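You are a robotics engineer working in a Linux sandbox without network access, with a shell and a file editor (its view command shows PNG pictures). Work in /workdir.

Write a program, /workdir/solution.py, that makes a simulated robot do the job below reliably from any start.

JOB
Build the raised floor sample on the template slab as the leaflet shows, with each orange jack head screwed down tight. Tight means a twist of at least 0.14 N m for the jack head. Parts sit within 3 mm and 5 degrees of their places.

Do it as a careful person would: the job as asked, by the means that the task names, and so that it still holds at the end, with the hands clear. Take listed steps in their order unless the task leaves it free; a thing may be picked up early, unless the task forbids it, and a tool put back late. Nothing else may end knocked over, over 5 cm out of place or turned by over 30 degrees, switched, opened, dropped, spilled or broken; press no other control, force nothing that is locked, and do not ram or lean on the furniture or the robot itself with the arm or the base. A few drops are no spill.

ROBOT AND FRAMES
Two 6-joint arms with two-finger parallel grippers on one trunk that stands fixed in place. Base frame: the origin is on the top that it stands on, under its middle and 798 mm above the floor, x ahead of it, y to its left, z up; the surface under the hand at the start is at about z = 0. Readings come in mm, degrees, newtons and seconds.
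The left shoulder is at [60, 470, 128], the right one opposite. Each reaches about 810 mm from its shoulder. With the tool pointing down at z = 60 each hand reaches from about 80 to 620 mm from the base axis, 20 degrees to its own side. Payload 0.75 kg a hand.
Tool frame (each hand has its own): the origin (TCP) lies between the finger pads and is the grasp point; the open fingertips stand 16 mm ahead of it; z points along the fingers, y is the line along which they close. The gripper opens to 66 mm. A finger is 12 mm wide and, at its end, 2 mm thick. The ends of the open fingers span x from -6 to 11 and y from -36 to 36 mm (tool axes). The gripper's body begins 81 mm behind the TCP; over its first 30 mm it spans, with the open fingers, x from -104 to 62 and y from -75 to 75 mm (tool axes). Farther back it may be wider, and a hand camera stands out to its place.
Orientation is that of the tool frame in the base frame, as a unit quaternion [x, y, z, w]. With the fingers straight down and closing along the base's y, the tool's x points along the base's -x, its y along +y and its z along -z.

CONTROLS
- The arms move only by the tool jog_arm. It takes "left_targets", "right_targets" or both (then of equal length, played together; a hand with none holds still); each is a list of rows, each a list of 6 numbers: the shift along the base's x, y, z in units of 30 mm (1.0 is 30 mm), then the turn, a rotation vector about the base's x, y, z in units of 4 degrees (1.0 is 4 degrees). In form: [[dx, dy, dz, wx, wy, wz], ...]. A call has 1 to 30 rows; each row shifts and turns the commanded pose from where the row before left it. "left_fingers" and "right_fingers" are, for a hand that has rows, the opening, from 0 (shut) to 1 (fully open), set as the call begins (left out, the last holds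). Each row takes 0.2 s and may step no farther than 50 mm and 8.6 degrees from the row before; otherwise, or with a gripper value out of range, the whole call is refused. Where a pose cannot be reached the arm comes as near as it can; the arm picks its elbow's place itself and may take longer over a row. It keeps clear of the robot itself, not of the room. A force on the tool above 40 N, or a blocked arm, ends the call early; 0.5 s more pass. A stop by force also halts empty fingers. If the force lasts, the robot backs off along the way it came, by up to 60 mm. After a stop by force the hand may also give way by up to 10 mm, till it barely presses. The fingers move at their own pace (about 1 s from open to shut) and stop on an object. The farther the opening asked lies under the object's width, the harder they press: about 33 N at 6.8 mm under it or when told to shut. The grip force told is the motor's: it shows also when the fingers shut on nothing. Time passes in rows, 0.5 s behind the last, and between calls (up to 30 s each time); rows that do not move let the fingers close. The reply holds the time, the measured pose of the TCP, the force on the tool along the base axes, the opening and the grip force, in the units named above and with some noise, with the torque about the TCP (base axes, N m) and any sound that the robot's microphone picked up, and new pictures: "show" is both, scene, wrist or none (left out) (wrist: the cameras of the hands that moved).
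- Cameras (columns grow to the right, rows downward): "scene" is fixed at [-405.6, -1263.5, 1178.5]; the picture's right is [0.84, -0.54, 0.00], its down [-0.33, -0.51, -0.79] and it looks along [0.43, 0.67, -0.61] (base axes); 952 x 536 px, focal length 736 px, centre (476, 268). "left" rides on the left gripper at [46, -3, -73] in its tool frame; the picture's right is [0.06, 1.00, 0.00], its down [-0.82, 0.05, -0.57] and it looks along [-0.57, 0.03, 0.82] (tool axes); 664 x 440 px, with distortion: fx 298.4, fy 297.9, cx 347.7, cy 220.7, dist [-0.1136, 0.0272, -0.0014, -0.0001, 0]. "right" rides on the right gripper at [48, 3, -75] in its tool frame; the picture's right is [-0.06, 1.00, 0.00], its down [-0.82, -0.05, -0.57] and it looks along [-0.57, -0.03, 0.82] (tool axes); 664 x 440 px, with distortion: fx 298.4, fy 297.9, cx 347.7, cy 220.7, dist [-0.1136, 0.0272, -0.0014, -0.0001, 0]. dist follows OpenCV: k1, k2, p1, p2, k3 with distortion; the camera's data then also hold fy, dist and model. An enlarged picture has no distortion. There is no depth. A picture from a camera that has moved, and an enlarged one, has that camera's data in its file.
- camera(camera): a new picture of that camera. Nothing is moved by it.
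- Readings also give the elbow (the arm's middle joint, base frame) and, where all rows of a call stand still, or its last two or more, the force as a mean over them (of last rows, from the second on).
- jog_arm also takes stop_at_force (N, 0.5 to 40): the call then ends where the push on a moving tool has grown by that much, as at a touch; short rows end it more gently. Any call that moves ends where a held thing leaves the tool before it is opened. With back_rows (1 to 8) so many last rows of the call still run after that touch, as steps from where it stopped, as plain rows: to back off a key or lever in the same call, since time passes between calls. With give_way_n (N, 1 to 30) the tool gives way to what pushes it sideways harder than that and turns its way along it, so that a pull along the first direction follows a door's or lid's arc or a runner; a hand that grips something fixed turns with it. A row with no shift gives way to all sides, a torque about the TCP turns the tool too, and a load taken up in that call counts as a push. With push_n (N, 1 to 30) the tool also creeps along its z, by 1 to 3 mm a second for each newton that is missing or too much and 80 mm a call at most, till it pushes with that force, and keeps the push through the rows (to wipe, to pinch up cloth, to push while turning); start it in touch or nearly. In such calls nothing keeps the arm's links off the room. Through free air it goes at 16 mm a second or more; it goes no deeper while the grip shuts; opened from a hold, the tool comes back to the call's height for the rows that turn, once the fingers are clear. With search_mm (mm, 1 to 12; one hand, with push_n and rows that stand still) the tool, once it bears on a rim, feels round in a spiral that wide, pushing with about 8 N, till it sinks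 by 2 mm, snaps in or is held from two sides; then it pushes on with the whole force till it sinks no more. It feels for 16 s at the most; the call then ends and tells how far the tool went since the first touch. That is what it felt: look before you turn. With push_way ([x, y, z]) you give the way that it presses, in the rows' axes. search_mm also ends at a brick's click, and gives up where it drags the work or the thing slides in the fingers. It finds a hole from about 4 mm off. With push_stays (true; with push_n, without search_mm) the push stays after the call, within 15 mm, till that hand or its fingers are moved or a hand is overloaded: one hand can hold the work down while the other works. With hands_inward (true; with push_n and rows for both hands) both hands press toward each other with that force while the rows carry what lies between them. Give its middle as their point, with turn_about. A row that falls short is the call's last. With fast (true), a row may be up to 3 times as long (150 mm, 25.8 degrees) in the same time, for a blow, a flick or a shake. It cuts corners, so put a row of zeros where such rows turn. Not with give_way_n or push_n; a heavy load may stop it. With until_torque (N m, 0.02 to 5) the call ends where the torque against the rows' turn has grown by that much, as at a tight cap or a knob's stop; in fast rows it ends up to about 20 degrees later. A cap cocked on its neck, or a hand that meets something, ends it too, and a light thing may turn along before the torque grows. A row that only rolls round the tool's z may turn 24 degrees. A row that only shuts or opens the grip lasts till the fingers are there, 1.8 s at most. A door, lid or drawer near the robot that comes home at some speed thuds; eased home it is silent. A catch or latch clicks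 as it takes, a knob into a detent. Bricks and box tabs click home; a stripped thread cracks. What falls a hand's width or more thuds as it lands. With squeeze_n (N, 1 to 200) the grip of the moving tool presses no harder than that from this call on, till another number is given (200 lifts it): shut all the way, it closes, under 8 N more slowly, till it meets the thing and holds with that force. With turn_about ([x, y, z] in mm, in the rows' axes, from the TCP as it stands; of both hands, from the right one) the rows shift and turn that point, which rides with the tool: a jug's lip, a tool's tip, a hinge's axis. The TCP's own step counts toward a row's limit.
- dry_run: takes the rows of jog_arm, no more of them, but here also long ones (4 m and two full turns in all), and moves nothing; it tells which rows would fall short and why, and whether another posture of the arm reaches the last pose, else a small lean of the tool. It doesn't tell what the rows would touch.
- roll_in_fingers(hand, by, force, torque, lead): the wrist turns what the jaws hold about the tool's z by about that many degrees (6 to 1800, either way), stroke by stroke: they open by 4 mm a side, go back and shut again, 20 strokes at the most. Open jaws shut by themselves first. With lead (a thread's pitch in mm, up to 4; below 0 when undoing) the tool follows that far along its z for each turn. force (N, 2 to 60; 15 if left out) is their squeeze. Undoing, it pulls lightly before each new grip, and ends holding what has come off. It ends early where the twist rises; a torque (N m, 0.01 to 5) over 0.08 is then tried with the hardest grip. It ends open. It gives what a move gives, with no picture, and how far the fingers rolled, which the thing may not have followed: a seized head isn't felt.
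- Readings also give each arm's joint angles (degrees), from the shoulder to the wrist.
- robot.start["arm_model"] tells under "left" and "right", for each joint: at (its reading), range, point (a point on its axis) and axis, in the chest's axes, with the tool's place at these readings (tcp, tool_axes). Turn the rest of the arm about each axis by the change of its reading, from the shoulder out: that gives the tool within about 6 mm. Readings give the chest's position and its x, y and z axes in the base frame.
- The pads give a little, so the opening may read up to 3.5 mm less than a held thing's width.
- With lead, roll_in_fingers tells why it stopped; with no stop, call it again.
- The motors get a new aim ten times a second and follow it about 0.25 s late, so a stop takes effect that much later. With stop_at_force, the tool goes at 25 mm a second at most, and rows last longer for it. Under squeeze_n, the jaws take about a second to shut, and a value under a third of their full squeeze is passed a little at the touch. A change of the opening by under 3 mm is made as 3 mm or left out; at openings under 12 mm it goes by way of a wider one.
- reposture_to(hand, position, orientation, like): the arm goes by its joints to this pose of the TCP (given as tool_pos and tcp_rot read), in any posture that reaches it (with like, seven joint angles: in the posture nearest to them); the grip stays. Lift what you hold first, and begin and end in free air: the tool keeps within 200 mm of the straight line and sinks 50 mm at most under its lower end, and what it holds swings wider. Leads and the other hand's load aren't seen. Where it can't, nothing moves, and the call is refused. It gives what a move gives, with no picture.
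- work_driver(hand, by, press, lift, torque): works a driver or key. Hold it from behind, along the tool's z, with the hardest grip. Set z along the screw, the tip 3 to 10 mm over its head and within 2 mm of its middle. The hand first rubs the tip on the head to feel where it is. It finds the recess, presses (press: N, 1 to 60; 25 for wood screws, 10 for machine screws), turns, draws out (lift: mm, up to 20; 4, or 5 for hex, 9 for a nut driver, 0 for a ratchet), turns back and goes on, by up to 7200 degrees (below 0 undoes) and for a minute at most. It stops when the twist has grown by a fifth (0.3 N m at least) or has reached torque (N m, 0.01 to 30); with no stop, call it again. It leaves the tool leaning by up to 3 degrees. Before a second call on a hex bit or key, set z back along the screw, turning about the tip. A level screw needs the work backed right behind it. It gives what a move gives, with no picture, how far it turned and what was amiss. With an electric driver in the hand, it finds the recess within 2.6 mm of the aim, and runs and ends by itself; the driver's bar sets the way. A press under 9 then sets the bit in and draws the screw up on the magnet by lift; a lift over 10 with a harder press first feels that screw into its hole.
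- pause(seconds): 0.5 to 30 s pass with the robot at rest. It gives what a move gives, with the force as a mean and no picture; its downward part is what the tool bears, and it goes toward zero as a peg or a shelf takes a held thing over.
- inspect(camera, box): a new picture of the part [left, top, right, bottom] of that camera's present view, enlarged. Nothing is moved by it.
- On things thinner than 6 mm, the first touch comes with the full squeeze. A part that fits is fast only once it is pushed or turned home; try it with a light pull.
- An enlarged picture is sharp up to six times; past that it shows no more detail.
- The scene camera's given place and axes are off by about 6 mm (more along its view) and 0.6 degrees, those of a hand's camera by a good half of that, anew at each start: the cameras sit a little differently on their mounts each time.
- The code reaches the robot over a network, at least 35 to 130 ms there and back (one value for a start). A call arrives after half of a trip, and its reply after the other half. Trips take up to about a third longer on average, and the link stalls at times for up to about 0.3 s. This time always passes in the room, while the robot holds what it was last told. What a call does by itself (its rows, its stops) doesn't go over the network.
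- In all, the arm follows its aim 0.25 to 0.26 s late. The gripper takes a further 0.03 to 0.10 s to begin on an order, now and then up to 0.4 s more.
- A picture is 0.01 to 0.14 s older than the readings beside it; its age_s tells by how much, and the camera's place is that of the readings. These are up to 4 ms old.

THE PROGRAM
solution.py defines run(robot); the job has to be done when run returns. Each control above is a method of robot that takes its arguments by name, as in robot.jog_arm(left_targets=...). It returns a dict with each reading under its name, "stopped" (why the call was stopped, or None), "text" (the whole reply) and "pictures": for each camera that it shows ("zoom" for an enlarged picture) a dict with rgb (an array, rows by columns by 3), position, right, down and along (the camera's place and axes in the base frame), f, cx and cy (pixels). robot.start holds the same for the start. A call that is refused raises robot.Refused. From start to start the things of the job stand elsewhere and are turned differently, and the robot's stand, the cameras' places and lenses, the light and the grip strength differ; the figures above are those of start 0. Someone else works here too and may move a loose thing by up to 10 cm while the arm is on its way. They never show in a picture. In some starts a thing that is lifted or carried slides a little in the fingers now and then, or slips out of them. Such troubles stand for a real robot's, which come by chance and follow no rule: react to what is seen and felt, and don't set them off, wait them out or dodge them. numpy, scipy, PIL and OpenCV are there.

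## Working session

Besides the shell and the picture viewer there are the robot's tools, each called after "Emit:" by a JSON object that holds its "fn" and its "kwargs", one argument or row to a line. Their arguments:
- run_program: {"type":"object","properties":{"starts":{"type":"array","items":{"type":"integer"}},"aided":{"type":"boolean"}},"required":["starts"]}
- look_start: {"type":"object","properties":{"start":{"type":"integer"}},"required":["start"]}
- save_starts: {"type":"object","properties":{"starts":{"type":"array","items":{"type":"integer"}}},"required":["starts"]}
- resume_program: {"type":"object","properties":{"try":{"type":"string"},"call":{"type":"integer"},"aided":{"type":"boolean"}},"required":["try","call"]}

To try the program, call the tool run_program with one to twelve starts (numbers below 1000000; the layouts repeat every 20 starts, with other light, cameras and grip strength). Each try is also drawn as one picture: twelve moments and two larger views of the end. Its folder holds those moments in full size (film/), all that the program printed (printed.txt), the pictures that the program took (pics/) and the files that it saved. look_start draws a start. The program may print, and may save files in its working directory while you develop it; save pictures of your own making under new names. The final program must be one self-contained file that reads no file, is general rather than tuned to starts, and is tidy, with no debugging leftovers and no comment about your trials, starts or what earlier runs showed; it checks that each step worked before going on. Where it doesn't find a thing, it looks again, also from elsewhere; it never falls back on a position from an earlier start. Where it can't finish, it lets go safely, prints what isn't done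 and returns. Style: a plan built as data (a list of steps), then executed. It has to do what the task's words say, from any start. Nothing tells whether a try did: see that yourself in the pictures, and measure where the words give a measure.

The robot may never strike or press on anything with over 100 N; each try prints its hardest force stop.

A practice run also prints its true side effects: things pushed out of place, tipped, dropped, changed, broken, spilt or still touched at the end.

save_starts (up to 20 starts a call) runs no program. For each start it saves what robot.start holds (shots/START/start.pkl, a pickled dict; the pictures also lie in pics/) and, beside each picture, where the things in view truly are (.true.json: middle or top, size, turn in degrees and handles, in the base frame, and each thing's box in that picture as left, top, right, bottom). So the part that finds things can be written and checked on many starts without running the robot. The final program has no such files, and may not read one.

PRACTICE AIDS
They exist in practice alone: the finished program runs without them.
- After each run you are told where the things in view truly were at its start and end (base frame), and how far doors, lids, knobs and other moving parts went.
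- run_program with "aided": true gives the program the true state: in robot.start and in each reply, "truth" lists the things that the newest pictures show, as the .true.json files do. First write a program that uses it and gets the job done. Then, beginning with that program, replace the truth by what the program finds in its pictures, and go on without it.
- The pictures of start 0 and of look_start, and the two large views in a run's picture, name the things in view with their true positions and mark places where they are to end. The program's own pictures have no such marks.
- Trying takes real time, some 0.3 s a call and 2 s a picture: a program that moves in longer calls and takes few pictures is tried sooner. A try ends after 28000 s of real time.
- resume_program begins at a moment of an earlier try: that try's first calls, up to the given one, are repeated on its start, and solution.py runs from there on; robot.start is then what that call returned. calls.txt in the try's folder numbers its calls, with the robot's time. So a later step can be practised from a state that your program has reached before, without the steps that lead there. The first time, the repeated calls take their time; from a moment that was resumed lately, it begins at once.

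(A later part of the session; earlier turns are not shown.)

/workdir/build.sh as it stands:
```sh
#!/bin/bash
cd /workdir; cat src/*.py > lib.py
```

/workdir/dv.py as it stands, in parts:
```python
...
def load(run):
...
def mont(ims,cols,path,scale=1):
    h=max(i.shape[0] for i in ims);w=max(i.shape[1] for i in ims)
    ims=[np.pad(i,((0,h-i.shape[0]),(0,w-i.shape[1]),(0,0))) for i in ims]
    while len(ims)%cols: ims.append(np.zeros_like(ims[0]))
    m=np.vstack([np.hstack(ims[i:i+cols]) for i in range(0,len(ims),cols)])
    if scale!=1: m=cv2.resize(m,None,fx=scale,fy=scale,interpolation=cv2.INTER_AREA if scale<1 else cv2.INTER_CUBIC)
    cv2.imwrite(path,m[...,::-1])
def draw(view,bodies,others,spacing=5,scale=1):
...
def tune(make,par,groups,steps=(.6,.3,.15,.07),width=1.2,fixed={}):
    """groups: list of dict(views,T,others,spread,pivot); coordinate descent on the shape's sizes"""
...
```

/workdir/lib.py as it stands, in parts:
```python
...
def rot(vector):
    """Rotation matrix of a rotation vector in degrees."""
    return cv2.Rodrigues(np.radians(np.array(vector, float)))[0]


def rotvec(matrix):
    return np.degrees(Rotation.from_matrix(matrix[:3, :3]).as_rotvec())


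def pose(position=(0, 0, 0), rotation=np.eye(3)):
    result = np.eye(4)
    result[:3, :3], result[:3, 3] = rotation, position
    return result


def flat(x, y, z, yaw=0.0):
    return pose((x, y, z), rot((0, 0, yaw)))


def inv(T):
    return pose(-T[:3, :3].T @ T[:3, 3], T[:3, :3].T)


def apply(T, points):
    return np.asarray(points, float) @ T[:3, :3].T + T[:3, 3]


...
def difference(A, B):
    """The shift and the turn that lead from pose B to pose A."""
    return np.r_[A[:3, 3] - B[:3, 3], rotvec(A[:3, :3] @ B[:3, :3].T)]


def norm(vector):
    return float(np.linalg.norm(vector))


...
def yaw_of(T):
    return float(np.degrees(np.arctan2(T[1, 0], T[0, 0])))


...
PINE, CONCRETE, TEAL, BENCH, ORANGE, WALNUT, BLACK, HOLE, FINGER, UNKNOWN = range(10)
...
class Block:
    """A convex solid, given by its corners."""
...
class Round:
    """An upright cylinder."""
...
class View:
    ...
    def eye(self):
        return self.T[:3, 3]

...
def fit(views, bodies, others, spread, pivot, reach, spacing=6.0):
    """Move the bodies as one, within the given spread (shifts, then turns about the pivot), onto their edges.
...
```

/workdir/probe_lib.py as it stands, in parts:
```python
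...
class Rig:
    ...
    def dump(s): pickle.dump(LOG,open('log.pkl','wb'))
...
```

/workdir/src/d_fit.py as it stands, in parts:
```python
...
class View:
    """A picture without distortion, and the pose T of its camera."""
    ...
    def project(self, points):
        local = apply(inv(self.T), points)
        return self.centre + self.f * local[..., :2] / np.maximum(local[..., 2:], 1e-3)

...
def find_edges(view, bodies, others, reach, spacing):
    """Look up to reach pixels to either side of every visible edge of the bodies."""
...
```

View /workdir/v/m1.png

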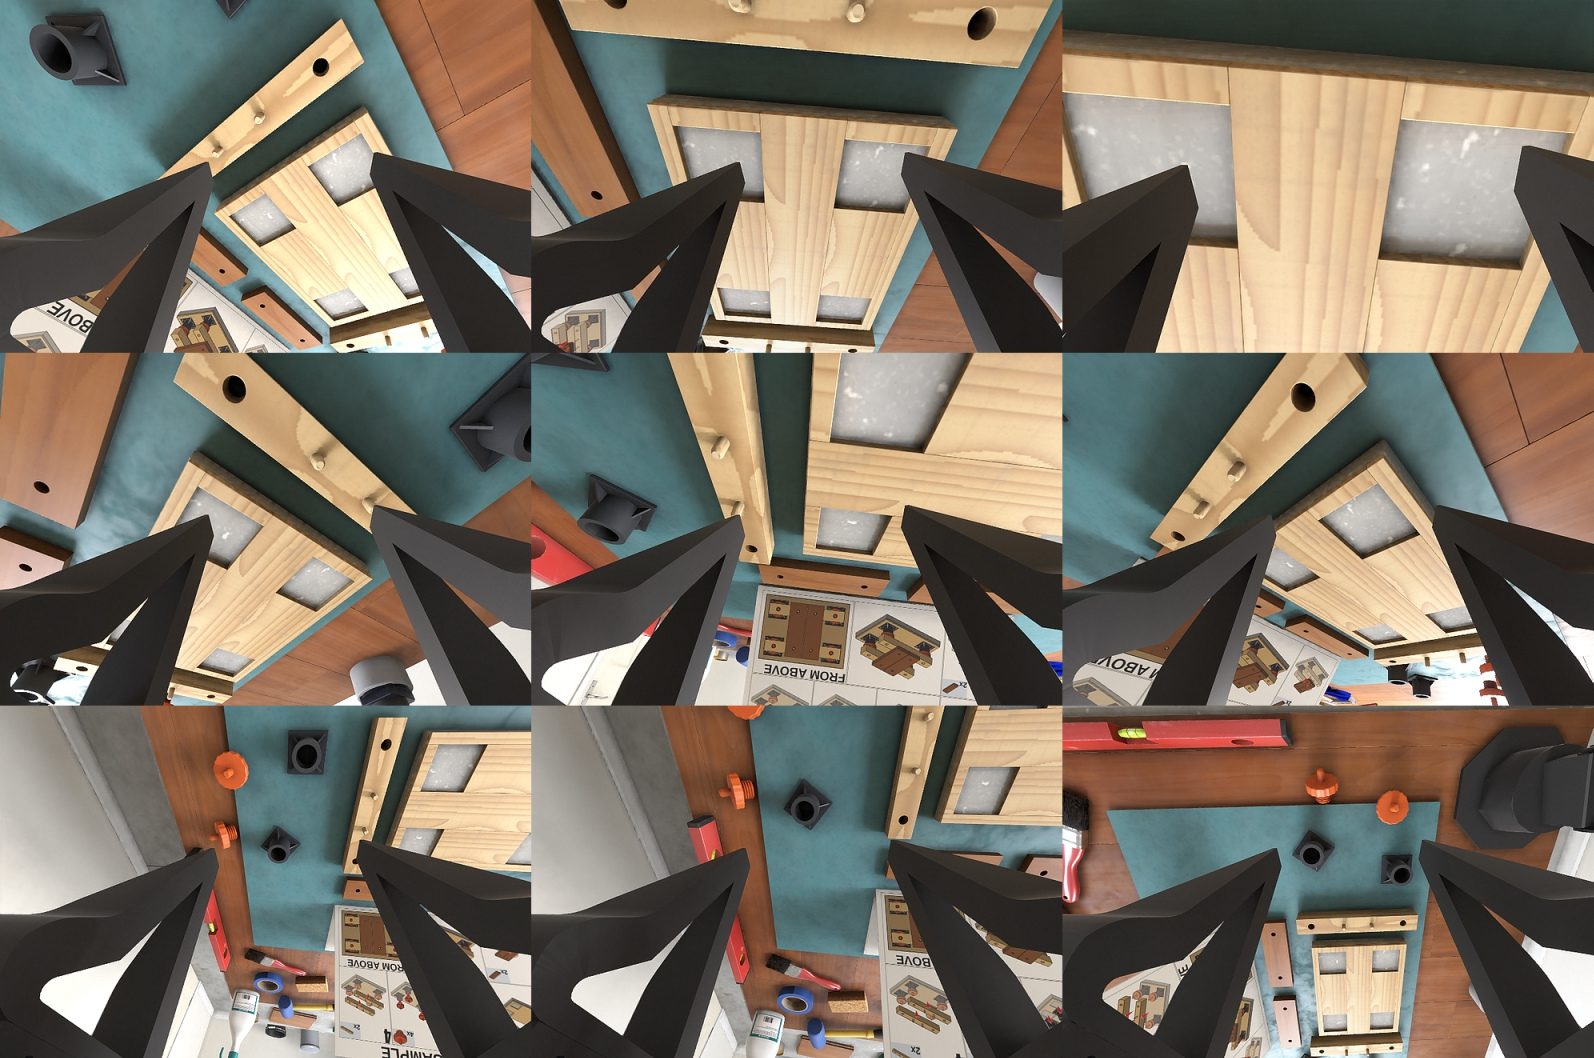

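```bash
cd /workdir; cat > src/c_parts.py <<'E'

# Each model stands on z = 0 with its long side along x; the slab's origin is the middle of its top.
POCKETS = [(x, y) for x in (-60.0, 60.0) for y in (-95.0, 95.0)]
POCKET_DEPTH, POCKET_HALF, SLAB_HEIGHT, MAT_HEIGHT = 6.0, 30.65, 26.0, 9.0


def slab_solids(length=138.9, width=103.85):
    xs = np.array([-width, -60 - POCKET_HALF, -60 + POCKET_HALF, 60 - POCKET_HALF, 60 + POCKET_HALF, width])
    ys = np.array([-length, -95 - POCKET_HALF, -95 + POCKET_HALF, 95 - POCKET_HALF, 95 + POCKET_HALF, length])
    z = (-POCKET_DEPTH, 0)
    return ([box((-105, 105), (-140, 140), (-SLAB_HEIGHT, -POCKET_DEPTH), CONCRETE)]
            + [box(x, (-length, length), z, PINE) for x in xs.reshape(3, 2)]
            + [box(x, y, z, PINE) for x in xs[1:5].reshape(2, 2) for y in ys.reshape(3, 2)])


def hole(x, r, z):
    return Round(x, 0, r, z - 0.05, z + 0.02, HOLE)


def finger_solids(opening, margin=0.0):
    """Both fingers in the tool frame, grown by the margin."""
    solids = []
    for side in (-1, 1):
        wedge = [(x, side * (opening / 2 + y), z) for z, back in ((16 + margin, 0), (-66, 82))
                 for x in (-2.5 - 0.175 * back - margin, 7.5 + 0.23 * back + margin)
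                 for y in (-margin, 2 + 0.4 * back + margin)]
        knuckle = [(x + margin, side * (opening / 2 + y), z) for y in (-margin, 30)
                   for x, z in ((16, -33), (24, -42), (32, -54), (28, -68), (0, -68))]
        solids += [Block(wedge, FINGER), Block(knuckle, FINGER)]
    return solids


SLAB = slab_solids()
GROUND = [box((-150, 450), (-430, 430), (-35, -26), TEAL), box((-400, 900), (-700, 900), (-60, -35), BENCH, False)]
FOOT = [box((-30, 30), (-30, 30), (0, 4), BLACK), Round(0, 0, 21, 4, 39.8, BLACK), hole(0, 15.2, 39.8)]
HEAD = [Round(0, 0, 13.3, 1, 20.5, ORANGE), Round(0, 0, 26, 20.5, 34, ORANGE), Round(0, 0, 6, 34, 49, ORANGE)]
BATTEN = ([box((-125, 125), (-18, 18), (0, 29.6), PINE)] + [hole(x, 6.75, 29.6) for x in (-95, 95)]
          + [Round(x, 0, 4, 29.6, 42.6, PINE, False) for x in (-28.5, 28.5)])
BOARD = [box((-88, 88), (-27.5, 27.5), (0, 14.6), WALNUT)] + [hole(x, 4.4, 14.6) for x in (-60, 60)]
E
cat > src/e_arm.py <<'E'


# ---------------------------------------------------------------- arms

UPPER_ARM, FOREARM, HAND = np.array([60.0, 0.0, 300.0]), 300.0, 200.0
JOINT_RANGE = np.array([(-172, 172), (-100, 67), (25, 174), (-172, 172), (12, 123), (-170, 170)], float)
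CALIBRATION_SPREAD = np.array([1.0, 1.0, 1.0, 3.0, 3.0, 3.0, 3.5, 3.5, 6.0, 0.4, 0.4, 0.4])
DOWN = rot((0, 180, 0))


def about_y(angle):
    return rot((0, angle, 0))


def about_z(angle):
    return rot((0, 0, angle))


def forward(q, shoulder):
    """The tool's pose at the joint angles q."""
    upper = about_z(q[0]) @ about_y(q[1])
    lower = upper @ about_y(q[2])
    hand = lower @ about_z(q[3]) @ about_y(q[4]) @ about_z(q[5])
    return pose(shoulder + upper @ UPPER_ARM + FOREARM * lower[:, 2] + HAND * hand[:, 2], hand)


def backward(T, shoulder):
    """Joint angles for a pose of the tool, elbow up; out of reach, those of the stretched arm."""
    wrist = T[:3, 3] - HAND * T[:3, 2] - shoulder
    upper, bend = norm(UPPER_ARM), np.degrees(np.arctan2(UPPER_ARM[0], UPPER_ARM[2]))
    span = min(norm(wrist), upper + FOREARM)
    at_shoulder, at_elbow = np.degrees(np.arccos(np.clip([
        (upper ** 2 + span ** 2 - FOREARM ** 2) / (2 * upper * span),
        (upper ** 2 + FOREARM ** 2 - span ** 2) / (2 * upper * FOREARM)], -1, 1)))
    heading, slope = np.degrees([np.arctan2(wrist[1], wrist[0]), np.arctan2(norm(wrist[:2]), wrist[2])])
    q = [heading, slope - at_shoulder - bend, 180 - at_elbow + bend]
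    R = (about_z(q[0]) @ about_y(q[1] + q[2])).T @ T[:3, :3]
    return np.r_[q, np.degrees([np.arctan2(R[1, 2], R[0, 2]), np.arccos(np.clip(R[2, 2], -1, 1)),
                                np.arctan2(R[2, 1], -R[2, 0])])]


def pointing(position, yaw=0.0, lean=0.0):
    """A tool pose with the fingers down; at yaw 0 the camera looks along x, and a lean lifts its view."""
    return pose(position, about_z(yaw) @ about_y(-lean) @ DOWN)


@dataclass
class Sighting:
    """Where the camera saw the slab at a reading of the tool, and how surely."""
    reading: np.ndarray
    slab: np.ndarray
    weight: np.ndarray


class Arm:
    """One arm with its camera. Poses are true ones: the calibration turns them into readings and back."""

    def __init__(self, robot, name):
        self.robot, self.name, self.side = robot, name, 1 if name == "left" else -1
        self.shoulder = np.array([60.0, 470.0 * self.side, 128.0])
        self.calibration, self.sightings = np.zeros(12), []
        self.take(robot.start)
        self.aim = self.reading
        self.lens = robot.start["pictures"][name]
        self.mount = inv(self.reading) @ View(self.lens).T

    def take(self, reply):
        turn = Rotation.from_quat(reply[self.name + "_tcp_rot"]).as_matrix()
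        self.reading = pose(reply[self.name + "_tool_pos"], turn)
        self.opening, self.reply = reply[self.name + "_grip_width"], reply

    def corrected(self, reading, calibration):
        return forward(backward(reading, self.shoulder) + calibration[:6], self.shoulder)

    def camera_at(self, reading, calibration):
        return self.corrected(reading, calibration) @ self.mount @ pose(calibration[6:9], rot(calibration[9:]))

    @property
    def tool(self):
        return self.corrected(self.reading, self.calibration)

    @property
    def camera(self):
        """The camera's pose in the tool frame."""
        return self.mount @ pose(self.calibration[6:9], rot(self.calibration[9:]))

    def joints(self, T):
        return backward(T, self.shoulder) - self.calibration[:6]

    def leeway(self, T):
        """How far the joint nearest to its limit stays from it; below zero the pose is out of reach."""
        q = self.joints(T)
        return float(min((q - JOINT_RANGE[:, 0]).min(), (JOINT_RANGE[:, 1] - q).min(),
                         backward(T, self.shoulder)[2] - JOINT_RANGE[2, 0] + 5))

    def rows(self, goal, pace):
        """Rows from the present aim straight to a reading, with the wrist rolling the way its joint allows."""
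        ends = [self.aim, goal]
        rolls = [backward(T, self.shoulder)[5] for T in ends]
        first, last = (T[:3, :3] @ about_z(-roll) for T, roll in zip(ends, rolls))
        swing, shift = rotvec(last @ first.T), goal[:3, 3] - self.aim[:3, 3]
        for count in itertools.count(max(1, int(np.ceil(norm(shift) / pace)))):
            turns = [rot(swing * s) @ first @ about_z(rolls[0] + s * (rolls[1] - rolls[0]))
                     for s in np.linspace(0, 1, count + 1)]
            steps = [rotvec(b @ a.T) for a, b in zip(turns, turns[1:])]
            if max(map(norm, steps)) <= min(8.4, 1 + pace / 4):
                self.aim = goal
                return [np.r_[shift / count / 30, step / 4].tolist() for step in steps]

    def jog(self, rows, opening=None, **options):
        """Play the rows; tells whether all of them ran."""
        if opening is not None:
            options[self.name + "_fingers"] = float(np.clip(opening / 66, 0, 1))
        for first in range(0, len(rows), 30):
            self.take(self.robot.jog_arm(**{self.name + "_targets": rows[first:first + 30]}, **options))
            if self.reply["stopped"] or any("out of reach" in key for key in self.reply):
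                self.aim = self.reading
                return False
        return True

    def move(self, *poses, pace=45.0, rest=0, **options):
        """Go through the poses in straight lines, pace mm to a row."""
        rows = [row for T in poses for row in self.rows(forward(self.joints(T), self.shoulder), pace)]
        return self.jog(rows + [[0.0] * 6] * rest, **options)

    def grip(self, opening, **options):
        self.jog([[0.0] * 6] * 2, opening, **options)

    def look(self, focus=None, radius=0.0):
        """A view from the hand: all it sees, or enlarged to a ball of that radius around the focus."""
        size = np.array(self.lens["rgb"].shape[1::-1])
        centre, half = size / 2, size / 2
        if focus is not None:
            local = apply(inv(self.tool @ self.camera), focus)
            half = size / 2 * np.clip(self.lens["f"] * radius / local[2] / (size[1] / 2), 0.2, 1)
            centre = (self.lens["cx"], self.lens["cy"]) + self.lens["f"] * local[:2] / local[2]
            centre = np.clip(centre, half, size - half)
        box = [int(round(v)) for v in np.r_[centre - half, centre + half]]
        return self.view_of(self.robot.inspect(camera=self.name, box=box)["pictures"]["zoom"])

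    def view_of(self, picture):
        view = View(picture)
        self.reading = view.reading = view.T @ inv(self.mount)
        view.T = self.camera_at(self.reading, self.calibration)
        view.tool = self.tool
        view.blind = [(finger_solids(self.opening, 3.0), inv(self.camera))]
        return view


def sight_slab(arm, view, slab, others, doubt):
    """Fit the slab in a view whose camera may be turned by doubt degrees; keeps the sighting if it is good."""
    bodies = [(SLAB, slab)]
    reach = 3 + np.radians(doubt) * norm(view.eye - slab[:3, 3])
    camera = view.T
    view.T = inv(fit([view], bodies, others, [3 * doubt] * 3 + [doubt] * 3, view.eye, reach).M) @ view.T
    found = fit([view], bodies, others, [20] * 3 + [5] * 3, slab[:3, 3], 4)
    seen, view.T = inv(view.T) @ found.M @ slab, camera
    covariance = np.linalg.inv(found.information + 1e-3 * np.eye(6)) + np.diag(np.square([0.15] * 3 + [0.04] * 3))
    return Sighting(view.reading, seen, np.linalg.cholesky(np.linalg.inv(covariance)).T), found


def calibrate(arms, slab):
    """Find the joint offsets, the camera mounts and the slab's pose that agree with all sightings."""
    def misfit(values):
        T = flat(*values[:4])
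        terms = [(values[:4] - guess) / (30, 30, 3, 10)]
        for arm, own in zip(arms, values[4:].reshape(-1, 12)):
            terms.append(own / CALIBRATION_SPREAD)
            terms += [s.weight @ difference(arm.camera_at(s.reading, own) @ s.slab, T) for s in arm.sightings]
        return np.concatenate(terms)

    guess = np.r_[slab[:2, 3], MAT_HEIGHT + SLAB_HEIGHT, yaw_of(slab)]
    values = least_squares(misfit, np.concatenate([guess] + [arm.calibration for arm in arms]), method="lm").x
    for arm, own in zip(arms, values[4:].reshape(-1, 12)):
        arm.calibration = own
    return flat(*values[:4]), misfit(values)
E
./build.sh; cat > t11.py <<'E'
from dv import *; from lib import *
import time
np.set_printoptions(suppress=True,precision=2,linewidth=170)
class Fake:
    def __init__(s,start): s.start=start
KIND={'jack foot':(FOOT,20),'jack head':(HEAD,26),'pine batten':(BATTEN,22.5),'drilled floorboard':(BOARD,7.5)}
def setup(run):
    L,P=load(run)
    st=dict(L[0][3]);arms={}
    for h in('right','left'):
        p=[p for p in P if p['cam']==h][0]
        st=dict(p['read']);st['pictures']={h:p};arms[h]=Arm(Fake(st),h)
    tr={}
    for l in L:
        for t in l[3].get('truth',[]): tr[(t['name'],tuple(t['centre']))]=t
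    return L,P,arms,list(tr.values())
def view(arms,p):
    a=arms[p['cam']];a.take(p['read']);return a.view_of(p)
if __name__=='__main__':
  out={}
  for s in(7,10,2,11):
    L,P,arms,tr=setup('runs/006_start%d'%s)
    c=[t for t in tr if t['name']=='template slab'][0]['centre'];S0=S=flat(c[0],c[1],35)
    oth=[(KIND[t['name']][0],flat(t['centre'][0],t['centre'][1],9,t['yaw']+(90 if t['size'][1]>t['size'][0] else 0))) for t in tr if t['name'] in KIND]+[(GROUND,S)]
    t0=time.time()
    for h in arms:
        Q=[p for p in P if p['cam']==h];sup=[]
        for i in(0,1,3,4,5):
            v=view(arms,Q[i]);sg,f=sight_slab(arms[h],v,S,oth,5 if i==0 else 2);sup.append(f.support)
            arms[h].sightings.append(sg);S,r=calibrate([a for a in arms.values() if a.sightings],S)
        print(s,h,np.array(sup),'slab',difference(S,S0)[[0,1,2,5]],'chi',(r**2).sum().round(1),len(r))
    for a in arms.values():
        print('   ',a.name,a.calibration,'worst',np.abs([difference(a.camera_at(g.reading,a.calibration)@g.slab,S) for g in a.sightings]).max(0))
    print('   time',time.time()-t0)
    out[s]=({h:a.calibration for h,a in arms.items()},S)
  pickle.dump(out,open('cal006.pkl','wb'))
E
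python3 t11.py
```

```text
7 right [0.76 0.74 0.71 0.73 0.73] slab [ 2.18  4.34 -0.66  0.61] chi 11.0 46
7 left [0.75 0.78 0.78 0.8  0.77] slab [3.22 1.79 0.29 0.62] chi 28.1 88
    right [-0.27 -0.03 -0.26  1.57 -1.27 -1.39  3.99 -2.   -0.37  0.    0.03 -0.06] worst [0.71 0.84 1.58 0.06 0.73 0.16]
    left [ 0.89  0.1  -0.39 -1.38  0.89  3.49  0.56  2.58 -3.81 -0.15 -0.09  0.01] worst [0.3  0.31 0.46 0.26 0.27 0.11]
   time 1.8324167728424072
10 right [0.79 0.75 0.79 0.73 0.71] slab [  6.51 -19.88   1.88  -1.92] chi 32.0 46
10 left [0.82 0.78 0.77 0.79 0.78] slab [ -4.22 -10.9    1.2   -0.57] chi 56.2 88
    right [ 1.64 -0.13  1.03 -7.37  1.3  -2.79 -4.26 -0.43 -0.35  0.31 -0.15 -0.11] worst [1.04 0.25 1.09 0.36 0.32 0.19]
    left [ 0.28  0.35 -1.02 -4.33 -0.36 -2.09  1.02  7.95 -2.71  0.52 -0.1  -0.13] worst [0.59 0.49 0.57 0.2  0.29 0.08]
   time 1.8607912063598633
2 right [0.68 0.69 0.74 0.68 0.71] slab [ 5.62 -5.86 -1.39 -0.75] chi 7.6 46
2 left [0.82 0.77 0.79 0.78 0.78] slab [-0.01 -1.12 -0.15 -0.06] chi 24.4 88
    right [ 0.81  0.03 -0.02 -2.26  0.02 -1.88 -4.01  1.88 -6.18  0.18 -0.04 -0.01] worst [0.28 0.38 1.21 0.28 0.51 0.08]
    left [ 0.62 -0.04  0.42 -1.63 -0.02  1.4  -2.32 -3.27  6.85 -0.15 -0.12 -0.03] worst [0.47 0.35 0.67 0.12 0.38 0.12]
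   time 1.773158311843872
11 right [0.76 0.76 0.73 0.73 0.71] slab [  7.65 -14.35  -0.5   -1.08] chi 23.7 46
11 left [0.82 0.77 0.76 0.81 0.78] slab [ 0.63 -6.64 -1.48 -0.3 ] chi 43.0 88
    right [ 1.18  0.53  0.01 -4.69  0.47  3.7  -0.47  0.51 -3.13 -0.12 -0.07  0.04] worst [0.4  0.23 0.94 0.57 0.4  0.35]
    left [-0.6   0.57 -0.44 -0.53 -1.    1.07  0.76 -1.17  3.61 -0.15 -0.03 -0.01] worst [0.4  0.22 0.24 0.14 0.23 0.08]
   time 1.7926874160766602
```

```bash
cd /workdir; cat > t12.py <<'E'
from t11 import *
L,P,arms,tr=setup('runs/003_start0')
S=S0=flat(345,-30,35);OTH=[(BATTEN,flat(350,-225,9)),(BATTEN,flat(306,175,9,168)),(GROUND,S)]
for h in arms:
    Q=[p for p in P if p['cam']==h][:22]
    for i,p in enumerate(Q):
        v=view(arms,p);sg,f=sight_slab(arms[h],v,S,OTH,5 if i==0 else 2)
        if f.support>.5: arms[h].sightings.append(sg)
        if i<4: S,r=calibrate([a for a in arms.values() if a.sightings],S)
S,r=calibrate(list(arms.values()),S)
print(difference(S,S0),(r**2).sum(),len(r))
for a in arms.values():
    print('   ',a.name,len(a.sightings),a.calibration,'rms',np.std([difference(a.camera_at(g.reading,a.calibration)@g.slab,S) for g in a.sightings],0))
pickle.dump(({h:a.calibration for h,a in arms.items()},S),open('cal003.pkl','wb'))
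print([(p['n'],p['cam'][0],round(p['f']),round(p['read'][p['cam']+'_grip_width'])) for p in P])
ims=[]
for s in (7,10,2,11):
    L,P,arms,tr=setup('runs/006_start%d'%s)
    for h in arms:
        p=[p for p in P if p['cam']==h][2]; im=(255*(p['rgb']/255.)**.6).astype(np.uint8); ims.append(im[100:400])
mont(ims,2,'v/m1.png',1.1)
E
python3 t12.py
```

```text
[-0.56  0.05 -0.48  0.    0.    0.13] 151.67929985906972 292
    right 22 [ 0.92 -0.04  0.16 -2.39 -0.53  5.26  0.04  1.36  3.91 -0.27 -0.02  0.1 ] rms [0.51 0.37 0.73 0.13 0.3  0.06]
    left 22 [  0.19   0.28  -0.03  -0.46   0.13   2.47   1.91   0.74 -11.42   0.01  -0.02   0.01] rms [0.29 0.37 0.52 0.13 0.15 0.08]Traceback (most recent call last):
  File "/workdir/t12.py", line 15, in <module>
    print([(p['n'],p['cam'][0],round(p['f']),round(p['read'][p['cam']+'_grip_width'])) for p in P])
                                                   ~~~~~~~~~^^^^^^^^^^^^^^^^^^^^^^^^
KeyError: 'scene_grip_width'
```

View /workdir/v/m1.png

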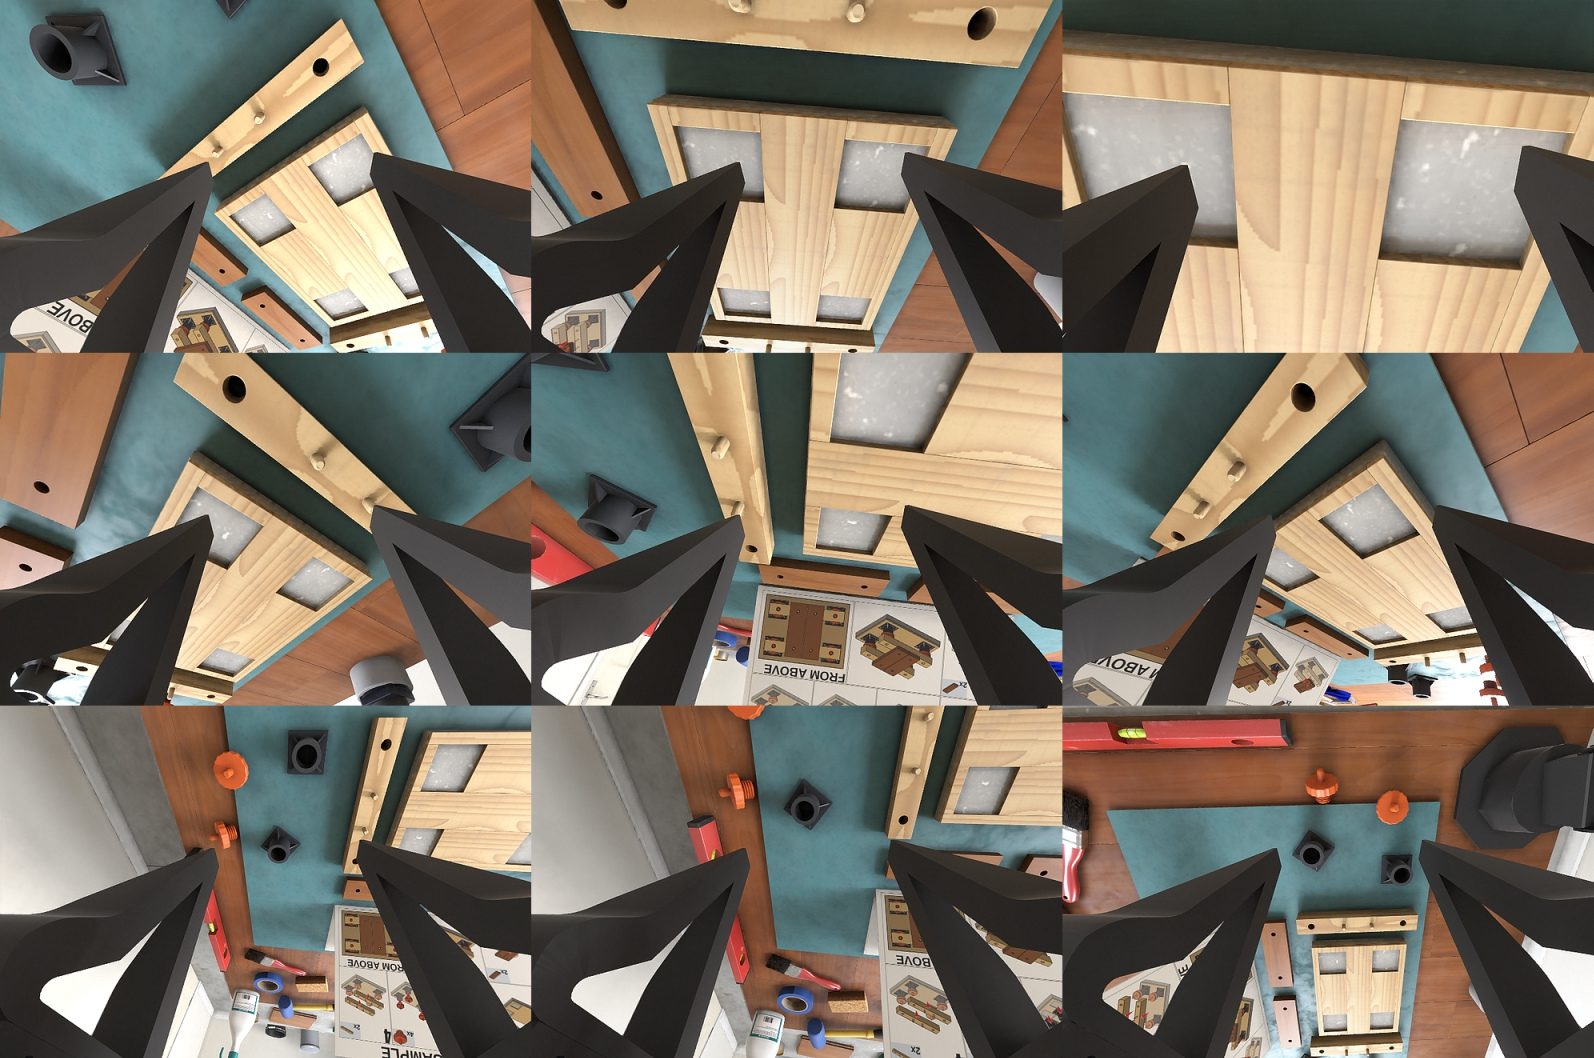

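```bash
cd /workdir; cat > t13.py <<'E'
from t11 import *
L,P,arms,tr=setup('runs/003_start0')
print([(i,p['cam'][0],round(p['f']),round(p['read'].get(p['cam']+'_grip_width',0))) for i,p in enumerate(P) if p['f']>320])
ims=[]
for s in (7,10,2,11):
    L,P,arms,tr=setup('runs/006_start%d'%s)
    for h in arms:
        p=[p for p in P if p['cam']==h][2]; im=(255*(p['rgb']/255.)**.6).astype(np.uint8); ims.append(im[100:380])
mont(ims,2,'v/m1.png',1.0)
E
python3 t13.py
```

```text
[(0, 's', 4434, 0), (1, 's', 4437, 0), (2, 's', 4434, 0), (3, 's', 4434, 0), (4, 's', 4437, 0)]
```

View /workdir/v/m1.png

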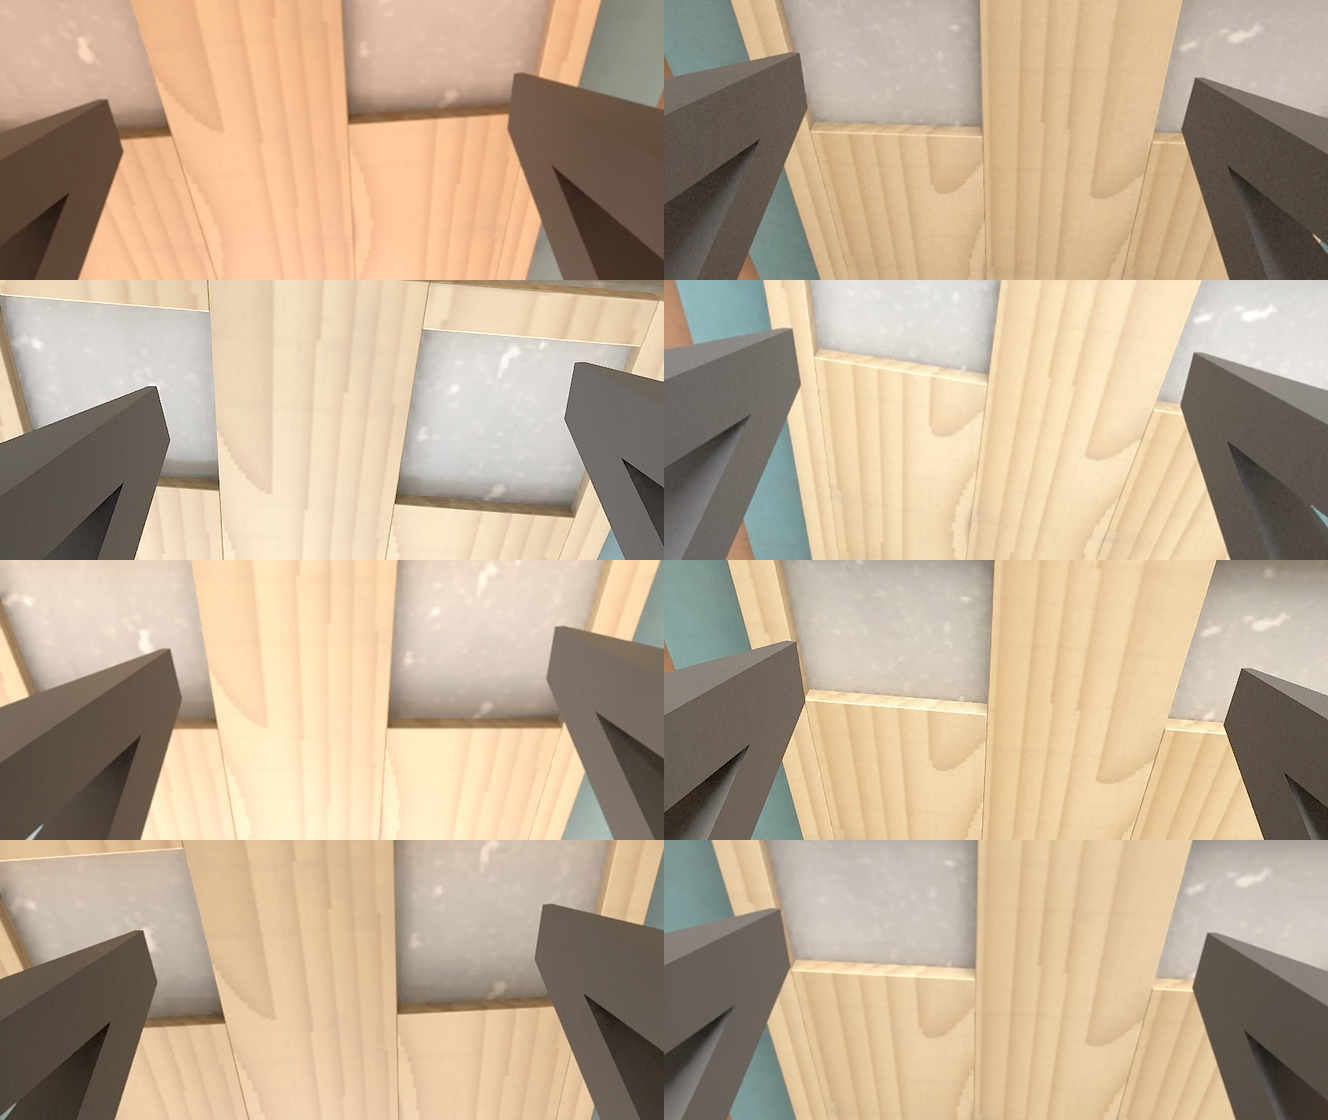

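```bash
cd /workdir; cat > t14.py <<'E'
from t11 import *
L,P,arms,tr=setup('runs/003_start0');cal,S=pickle.load(open('cal003.pkl','rb'))
def mkf(op,x0=-2.5,x1=7.5,z=16,g=0,t0=2.,sn=.23,sf=.175,st=.4,lean=0):
    out=[]
    for side in(-1,1):
        out.append(Block([(x,side*(op/2+g+y+lean*b),z-b) for b in(0,30) for x in(x0-sf*b,x1+sn*b) for y in(0,t0+st*b)],FINGER,))
    return out
def sil(v):
    g=v.image.max(2);return g
def score(v,solids,T):
    e=find_edges(v,[(solids,T)],[],12,3)
    return e
ims=[]
for h in arms:
    a=arms[h];a.calibration=cal[h]
    Q=[p for p in P if p['cam']==h][:22]
    print(h,set((round(p['f']),p['rgb'].shape,round(p['cx'],1)) for p in Q),[p['read'][h+'_grip_width'] for p in Q][:5])
    p=dict(Q[0]);p['rgb']=np.percentile([q['rgb'] for q in Q],90,axis=0)
    v=View(p);v.T=a.camera
    g=v.image.mean(2)
    # sub-pixel silhouette
    big=cv2.resize(g,None,fx=4,fy=4,interpolation=cv2.INTER_CUBIC)
    lo,hi=np.percentile(g[150:260,150:520],[10,80]);m=(big<(lo+hi)/2).astype(np.uint8)
    cs,_=cv2.findContours(m,cv2.RETR_EXTERNAL,cv2.CHAIN_APPROX_NONE)
    pts=np.vstack([c[:,0] for c in cs if len(c)>400]);pts=(pts+.5)/4-.5
    tips=v.project(np.array([[2,-33,14],[2,33,14.]]))
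    pts=pts[np.linalg.norm(pts[:,None]-tips,axis=2).min(1)<60]
    def dist(par):
        x0,x1,z,yo,t0,sn,sf,st=par;d=[]
        for side in(-1,1):
            c=np.array([(x,yo+side*(33+y),z-b) for b in(0,45) for x in(x0-sf*b,x1+sn*b) for y in(0,t0+st*b)])
            hull=ConvexHull(v.project(c));d.append((pts@hull.equations[:,:2].T+hull.equations[:,2]).max(1))
        return np.min(d,0)
    s=least_squares(lambda q:np.r_[dist(q),(q[5]-.23)*30,(q[4]-2)*1],[-2.5,7.5,16,0,2,.23,.175,.4],loss='soft_l1',f_scale=.3)
    print(h,'x0 x1 z yo t0 sn sf st',s.x,'rms',s.fun.std())
    im=cv2.resize(np.clip(v.image,0,255).astype(np.uint8),None,fx=2,fy=2)
    for q,d in zip(pts,dist(s.x)): im[int(q[1]*2+.5),int(q[0]*2+.5)]=(0,255,0) if abs(d)<.4 else (255,0,0)
    ims.append(im[240:560,300:1050])
mont(ims,2,'v/m1.png')
E
python3 t14.py
```

```text
right {(263, (441, 664, 3), 346.8)} [66.0, 66.0, 66.0, 66.0, 66.0]
right x0 x1 z yo t0 sn sf st [-1.38  8.48 16.2   0.58  1.83 -0.17  0.18  1.9 ] rms 0.4676820838054469
left {(263, (441, 664, 3), 346.8)} [66.0, 66.0, 66.0, 66.0, 66.0]
left x0 x1 z yo t0 sn sf st [-0.22  9.36 15.08 -0.13  1.82  0.1   0.16  0.76] rms 0.2660845826609649
```

View /workdir/v/m1.png

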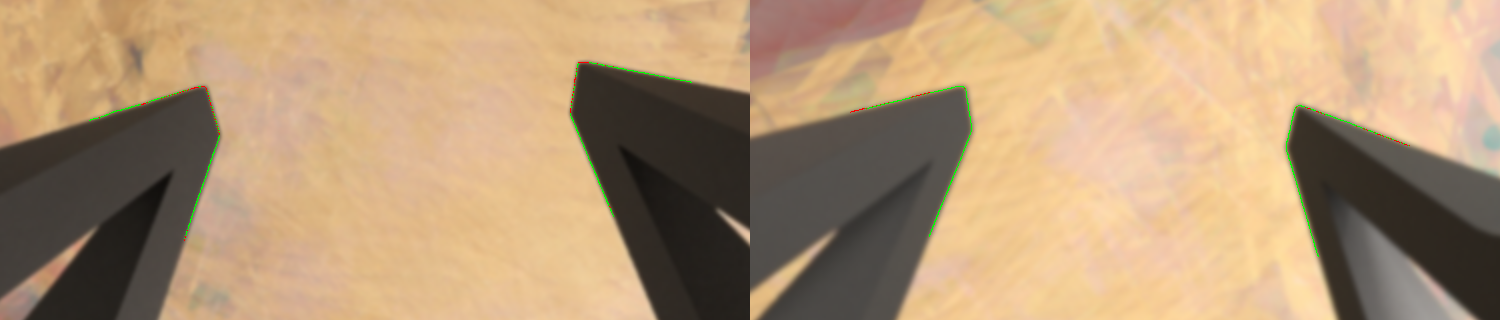

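```bash
cd /workdir; cat > t15.py <<'E'
from t11 import *
def mkf(x1=8.9,t0=1.8,sn=.1,sf=.17,st=.7,op=66.,x0=-.8,z=15.7,L=22):
    return [Block([(x,side*(op/2+y),z-b) for b in(0,L) for x in(x0-sf*b,x1+sn*b) for y in(0,t0+st*b)],FINGER) for side in(-1,1)]
G=[]
for s in (7,10,2,11):
    L,P,arms,tr=setup('runs/006_start%d'%s)
    for h,a in arms.items():
        p=[p for p in P if p['cam']==h][2];v=View(p);v.T=a.mount
        v.blind=[([box((-30,40),(-70,70),(-8,-5),FINGER)],inv(v.T))]
        bg=[([box((-300,300),(-300,300),(100,110),PINE,False)],np.eye(4))]
        f=fit([v],[(mkf(),np.eye(4))],bg,[4,4,7,.4,.4,.4],v.eye,10)
        print(s,h,f.support,difference(f.M,np.eye(4)))
        G.append(dict(views=[v],T=f.M,others=bg,spread=[4,4,7,.4,.4,.4]))
par=tune(lambda x1,t0,sn,sf,st:mkf(x1,t0,sn/10,sf/10,st/10),dict(x1=8.9,t0=1.8,sn=1.,sf=1.7,st=7.),G,steps=(.4,.2,.1,.05))
p=par;F=mkf(p['x1'],p['t0'],p['sn']/10,p['sf']/10,p['st']/10)
mont([draw(g['views'][0],[(F,g['T'])],g['others'])[100:380] for g in G[:4]],2,'v/m1.png')
for g in G: print(difference(g['T'],np.eye(4)))
E
python3 t15.py
```

```text
7 right 0.0 [0. 0. 0. 0. 0. 0.]
7 left 0.0 [0. 0. 0. 0. 0. 0.]
10 right 0.0 [0. 0. 0. 0. 0. 0.]
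10 left 0.0 [0. 0. 0. 0. 0. 0.]
2 right 0.0 [0. 0. 0. 0. 0. 0.]
2 left 0.0 [0. 0. 0. 0. 0. 0.]
11 right 0.0 [0. 0. 0. 0. 0. 0.]
11 left 0.0 [0. 0. 0. 0. 0. 0.]
0.4 0 {'x1': 8.9, 't0': 1.8, 'sn': 1.0, 'sf': 1.7, 'st': 7.0}
0.2 0 {'x1': 8.9, 't0': 1.8, 'sn': 1.0, 'sf': 1.7, 'st': 7.0}
0.1 0 {'x1': 8.9, 't0': 1.8, 'sn': 1.0, 'sf': 1.7, 'st': 7.0}
0.05 0 {'x1': 8.9, 't0': 1.8, 'sn': 1.0, 'sf': 1.7, 'st': 7.0}
[0. 0. 0. 0. 0. 0.]
[0. 0. 0. 0. 0. 0.]
[0. 0. 0. 0. 0. 0.]
[0. 0. 0. 0. 0. 0.]
[0. 0. 0. 0. 0. 0.]
[0. 0. 0. 0. 0. 0.]
[0. 0. 0. 0. 0. 0.]
[0. 0. 0. 0. 0. 0.]
```

View /workdir/v/m1.png

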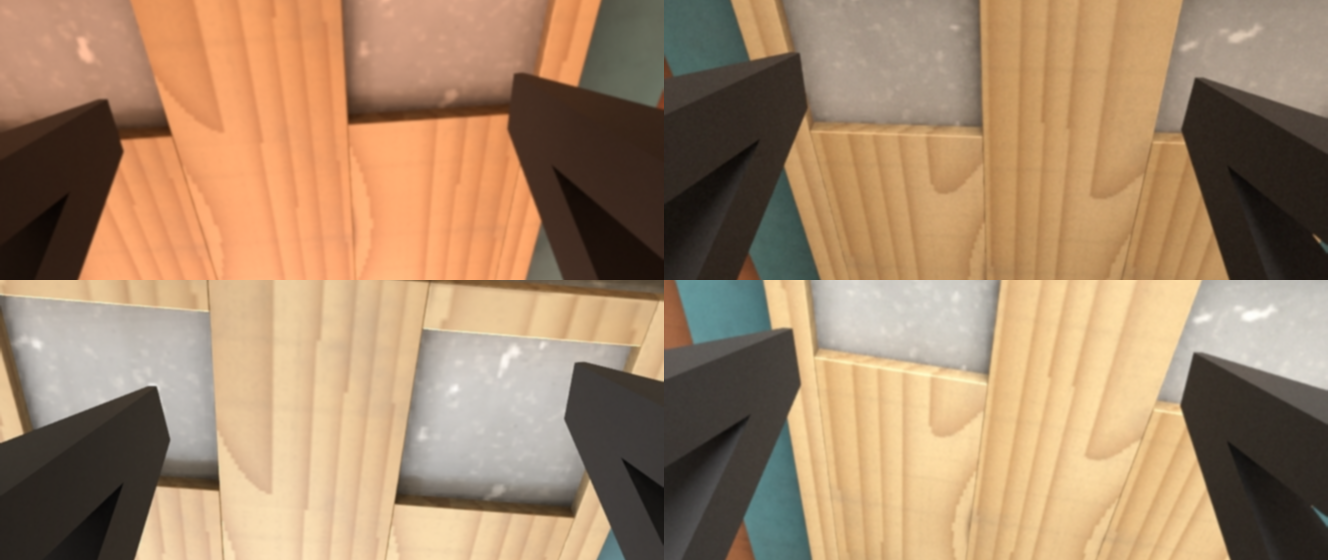

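```bash
cd /workdir; python3 - <<'E'
s=open('t15.py').read()
s=s.replace("    return [Block(","    B=[Block(").replace("for side in(-1,1)]\nG","for side in(-1,1)]\n    for b in B: b.lines=[l for l in b.lines if max(l[0][2],l[1][2])>15]\n    return B\nG")
s=s.replace("        v.blind=[([box((-30,40),(-70,70),(-8,-5),FINGER)],inv(v.T))]\n","")
open('t15.py','w').write(s)
E
python3 t15.py
```

```text
7 right 0.507111213829025 [-2.78 -3.75  0.22  0.61 -0.04 -0.1 ]
7 left 0.5187497262070024 [-0.01  0.3   5.49 -0.14 -0.09  0.05]
10 right 0.5648622476477967 [-1.5   4.42 -2.19 -0.33 -0.16 -0.19]
10 left 0.4363904102990683 [ 3.69 -3.05  6.22 -0.02  0.07 -0.23]
2 right 0.44021935637523696 [-3.07  3.19  6.97 -0.23 -0.19 -0.02]
2 left 0.5429120910554341 [-0.3   2.16 -7.89 -0.52  0.34 -0.  ]
11 right 0.4934031944471807 [-1.52 -0.02  3.03  0.3  -0.17 -0.34]
11 left 0.5557348732104375 [-0.85 -1.37 -3.22 -0.17  0.04 -0.28]
0.4 2.461 {'x1': 9.3, 't0': 1.4, 'sn': 1.0, 'sf': 1.7, 'st': 7.4}
0.2 2.472 {'x1': 9.3, 't0': 1.4, 'sn': 1.0, 'sf': 1.7, 'st': 7.4}
0.1 2.481 {'x1': 9.3, 't0': 1.3, 'sn': 1.1, 'sf': 1.7, 'st': 7.2}
0.05 2.485 {'x1': 9.35, 't0': 1.3, 'sn': 1.1, 'sf': 1.7, 'st': 7.2}
[-2.94 -3.62 -0.07  0.98 -0.4   0.15]
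[-0.16  0.29  5.03 -0.22 -0.51  0.1 ]
[-1.73  4.33 -2.64 -0.51 -0.11 -0.4 ]
[ 3.74 -3.2   5.88 -0.47 -1.34 -0.32]
[-3.32  3.09  6.48 -0.4  -0.45 -0.27]
[-0.5   2.1  -8.17 -0.73  0.52 -0.17]
[-1.77  0.    2.51  0.46 -0.25 -0.37]
[-1.06 -1.36 -3.51 -0.22 -0.02 -0.26]
```

View /workdir/v/m1.png

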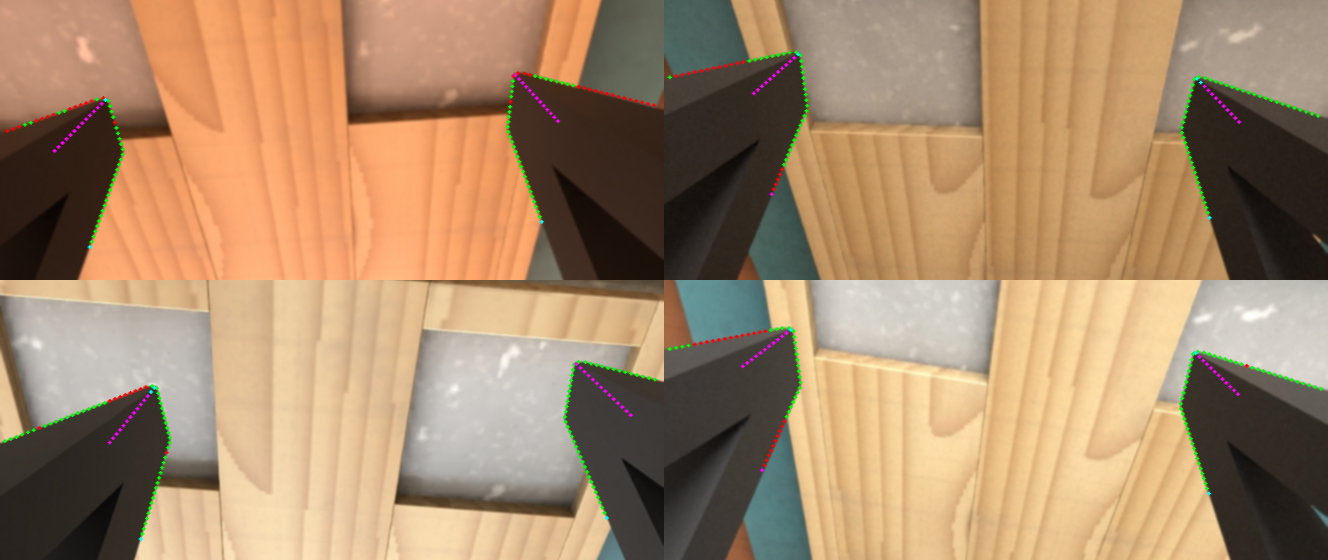

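```bash
cd /workdir; sed -i 's/dict(x1=8.9,t0=1.8,sn=1.,sf=1.7,st=7.)/dict(x1=9.2,t0=1.8,sn=2.6,sf=1.7,st=3.)/' t15.py; python3 t15.py | tail -12
```

```text
0.4 2.77 {'x1': 9.2, 't0': 1.8, 'sn': 2.6, 'sf': 1.7, 'st': 2.6}
0.2 2.804 {'x1': 9.0, 't0': 1.8, 'sn': 2.6, 'sf': 1.7, 'st': 2.6}
0.1 2.803 {'x1': 9.0, 't0': 1.8, 'sn': 2.6, 'sf': 1.7, 'st': 2.6}
0.05 2.82 {'x1': 9.05, 't0': 1.85, 'sn': 2.55, 'sf': 1.7, 'st': 2.65}
[-2.93 -3.66  0.    0.9   0.08  0.03]
[-0.28  0.4   5.09  0.03  0.67  0.29]
[-1.66  4.36 -2.49 -0.45  0.04 -0.34]
[ 3.49 -2.94  5.99  0.13  0.4   0.02]
[-3.32  3.12  6.55 -0.32  0.03 -0.22]
[-0.38  2.05 -8.06 -0.86  0.39 -0.16]
[-1.78 -0.01  2.58  0.44  0.47 -0.42]
[-1.05 -1.33 -3.41 -0.16  0.47 -0.17]
```

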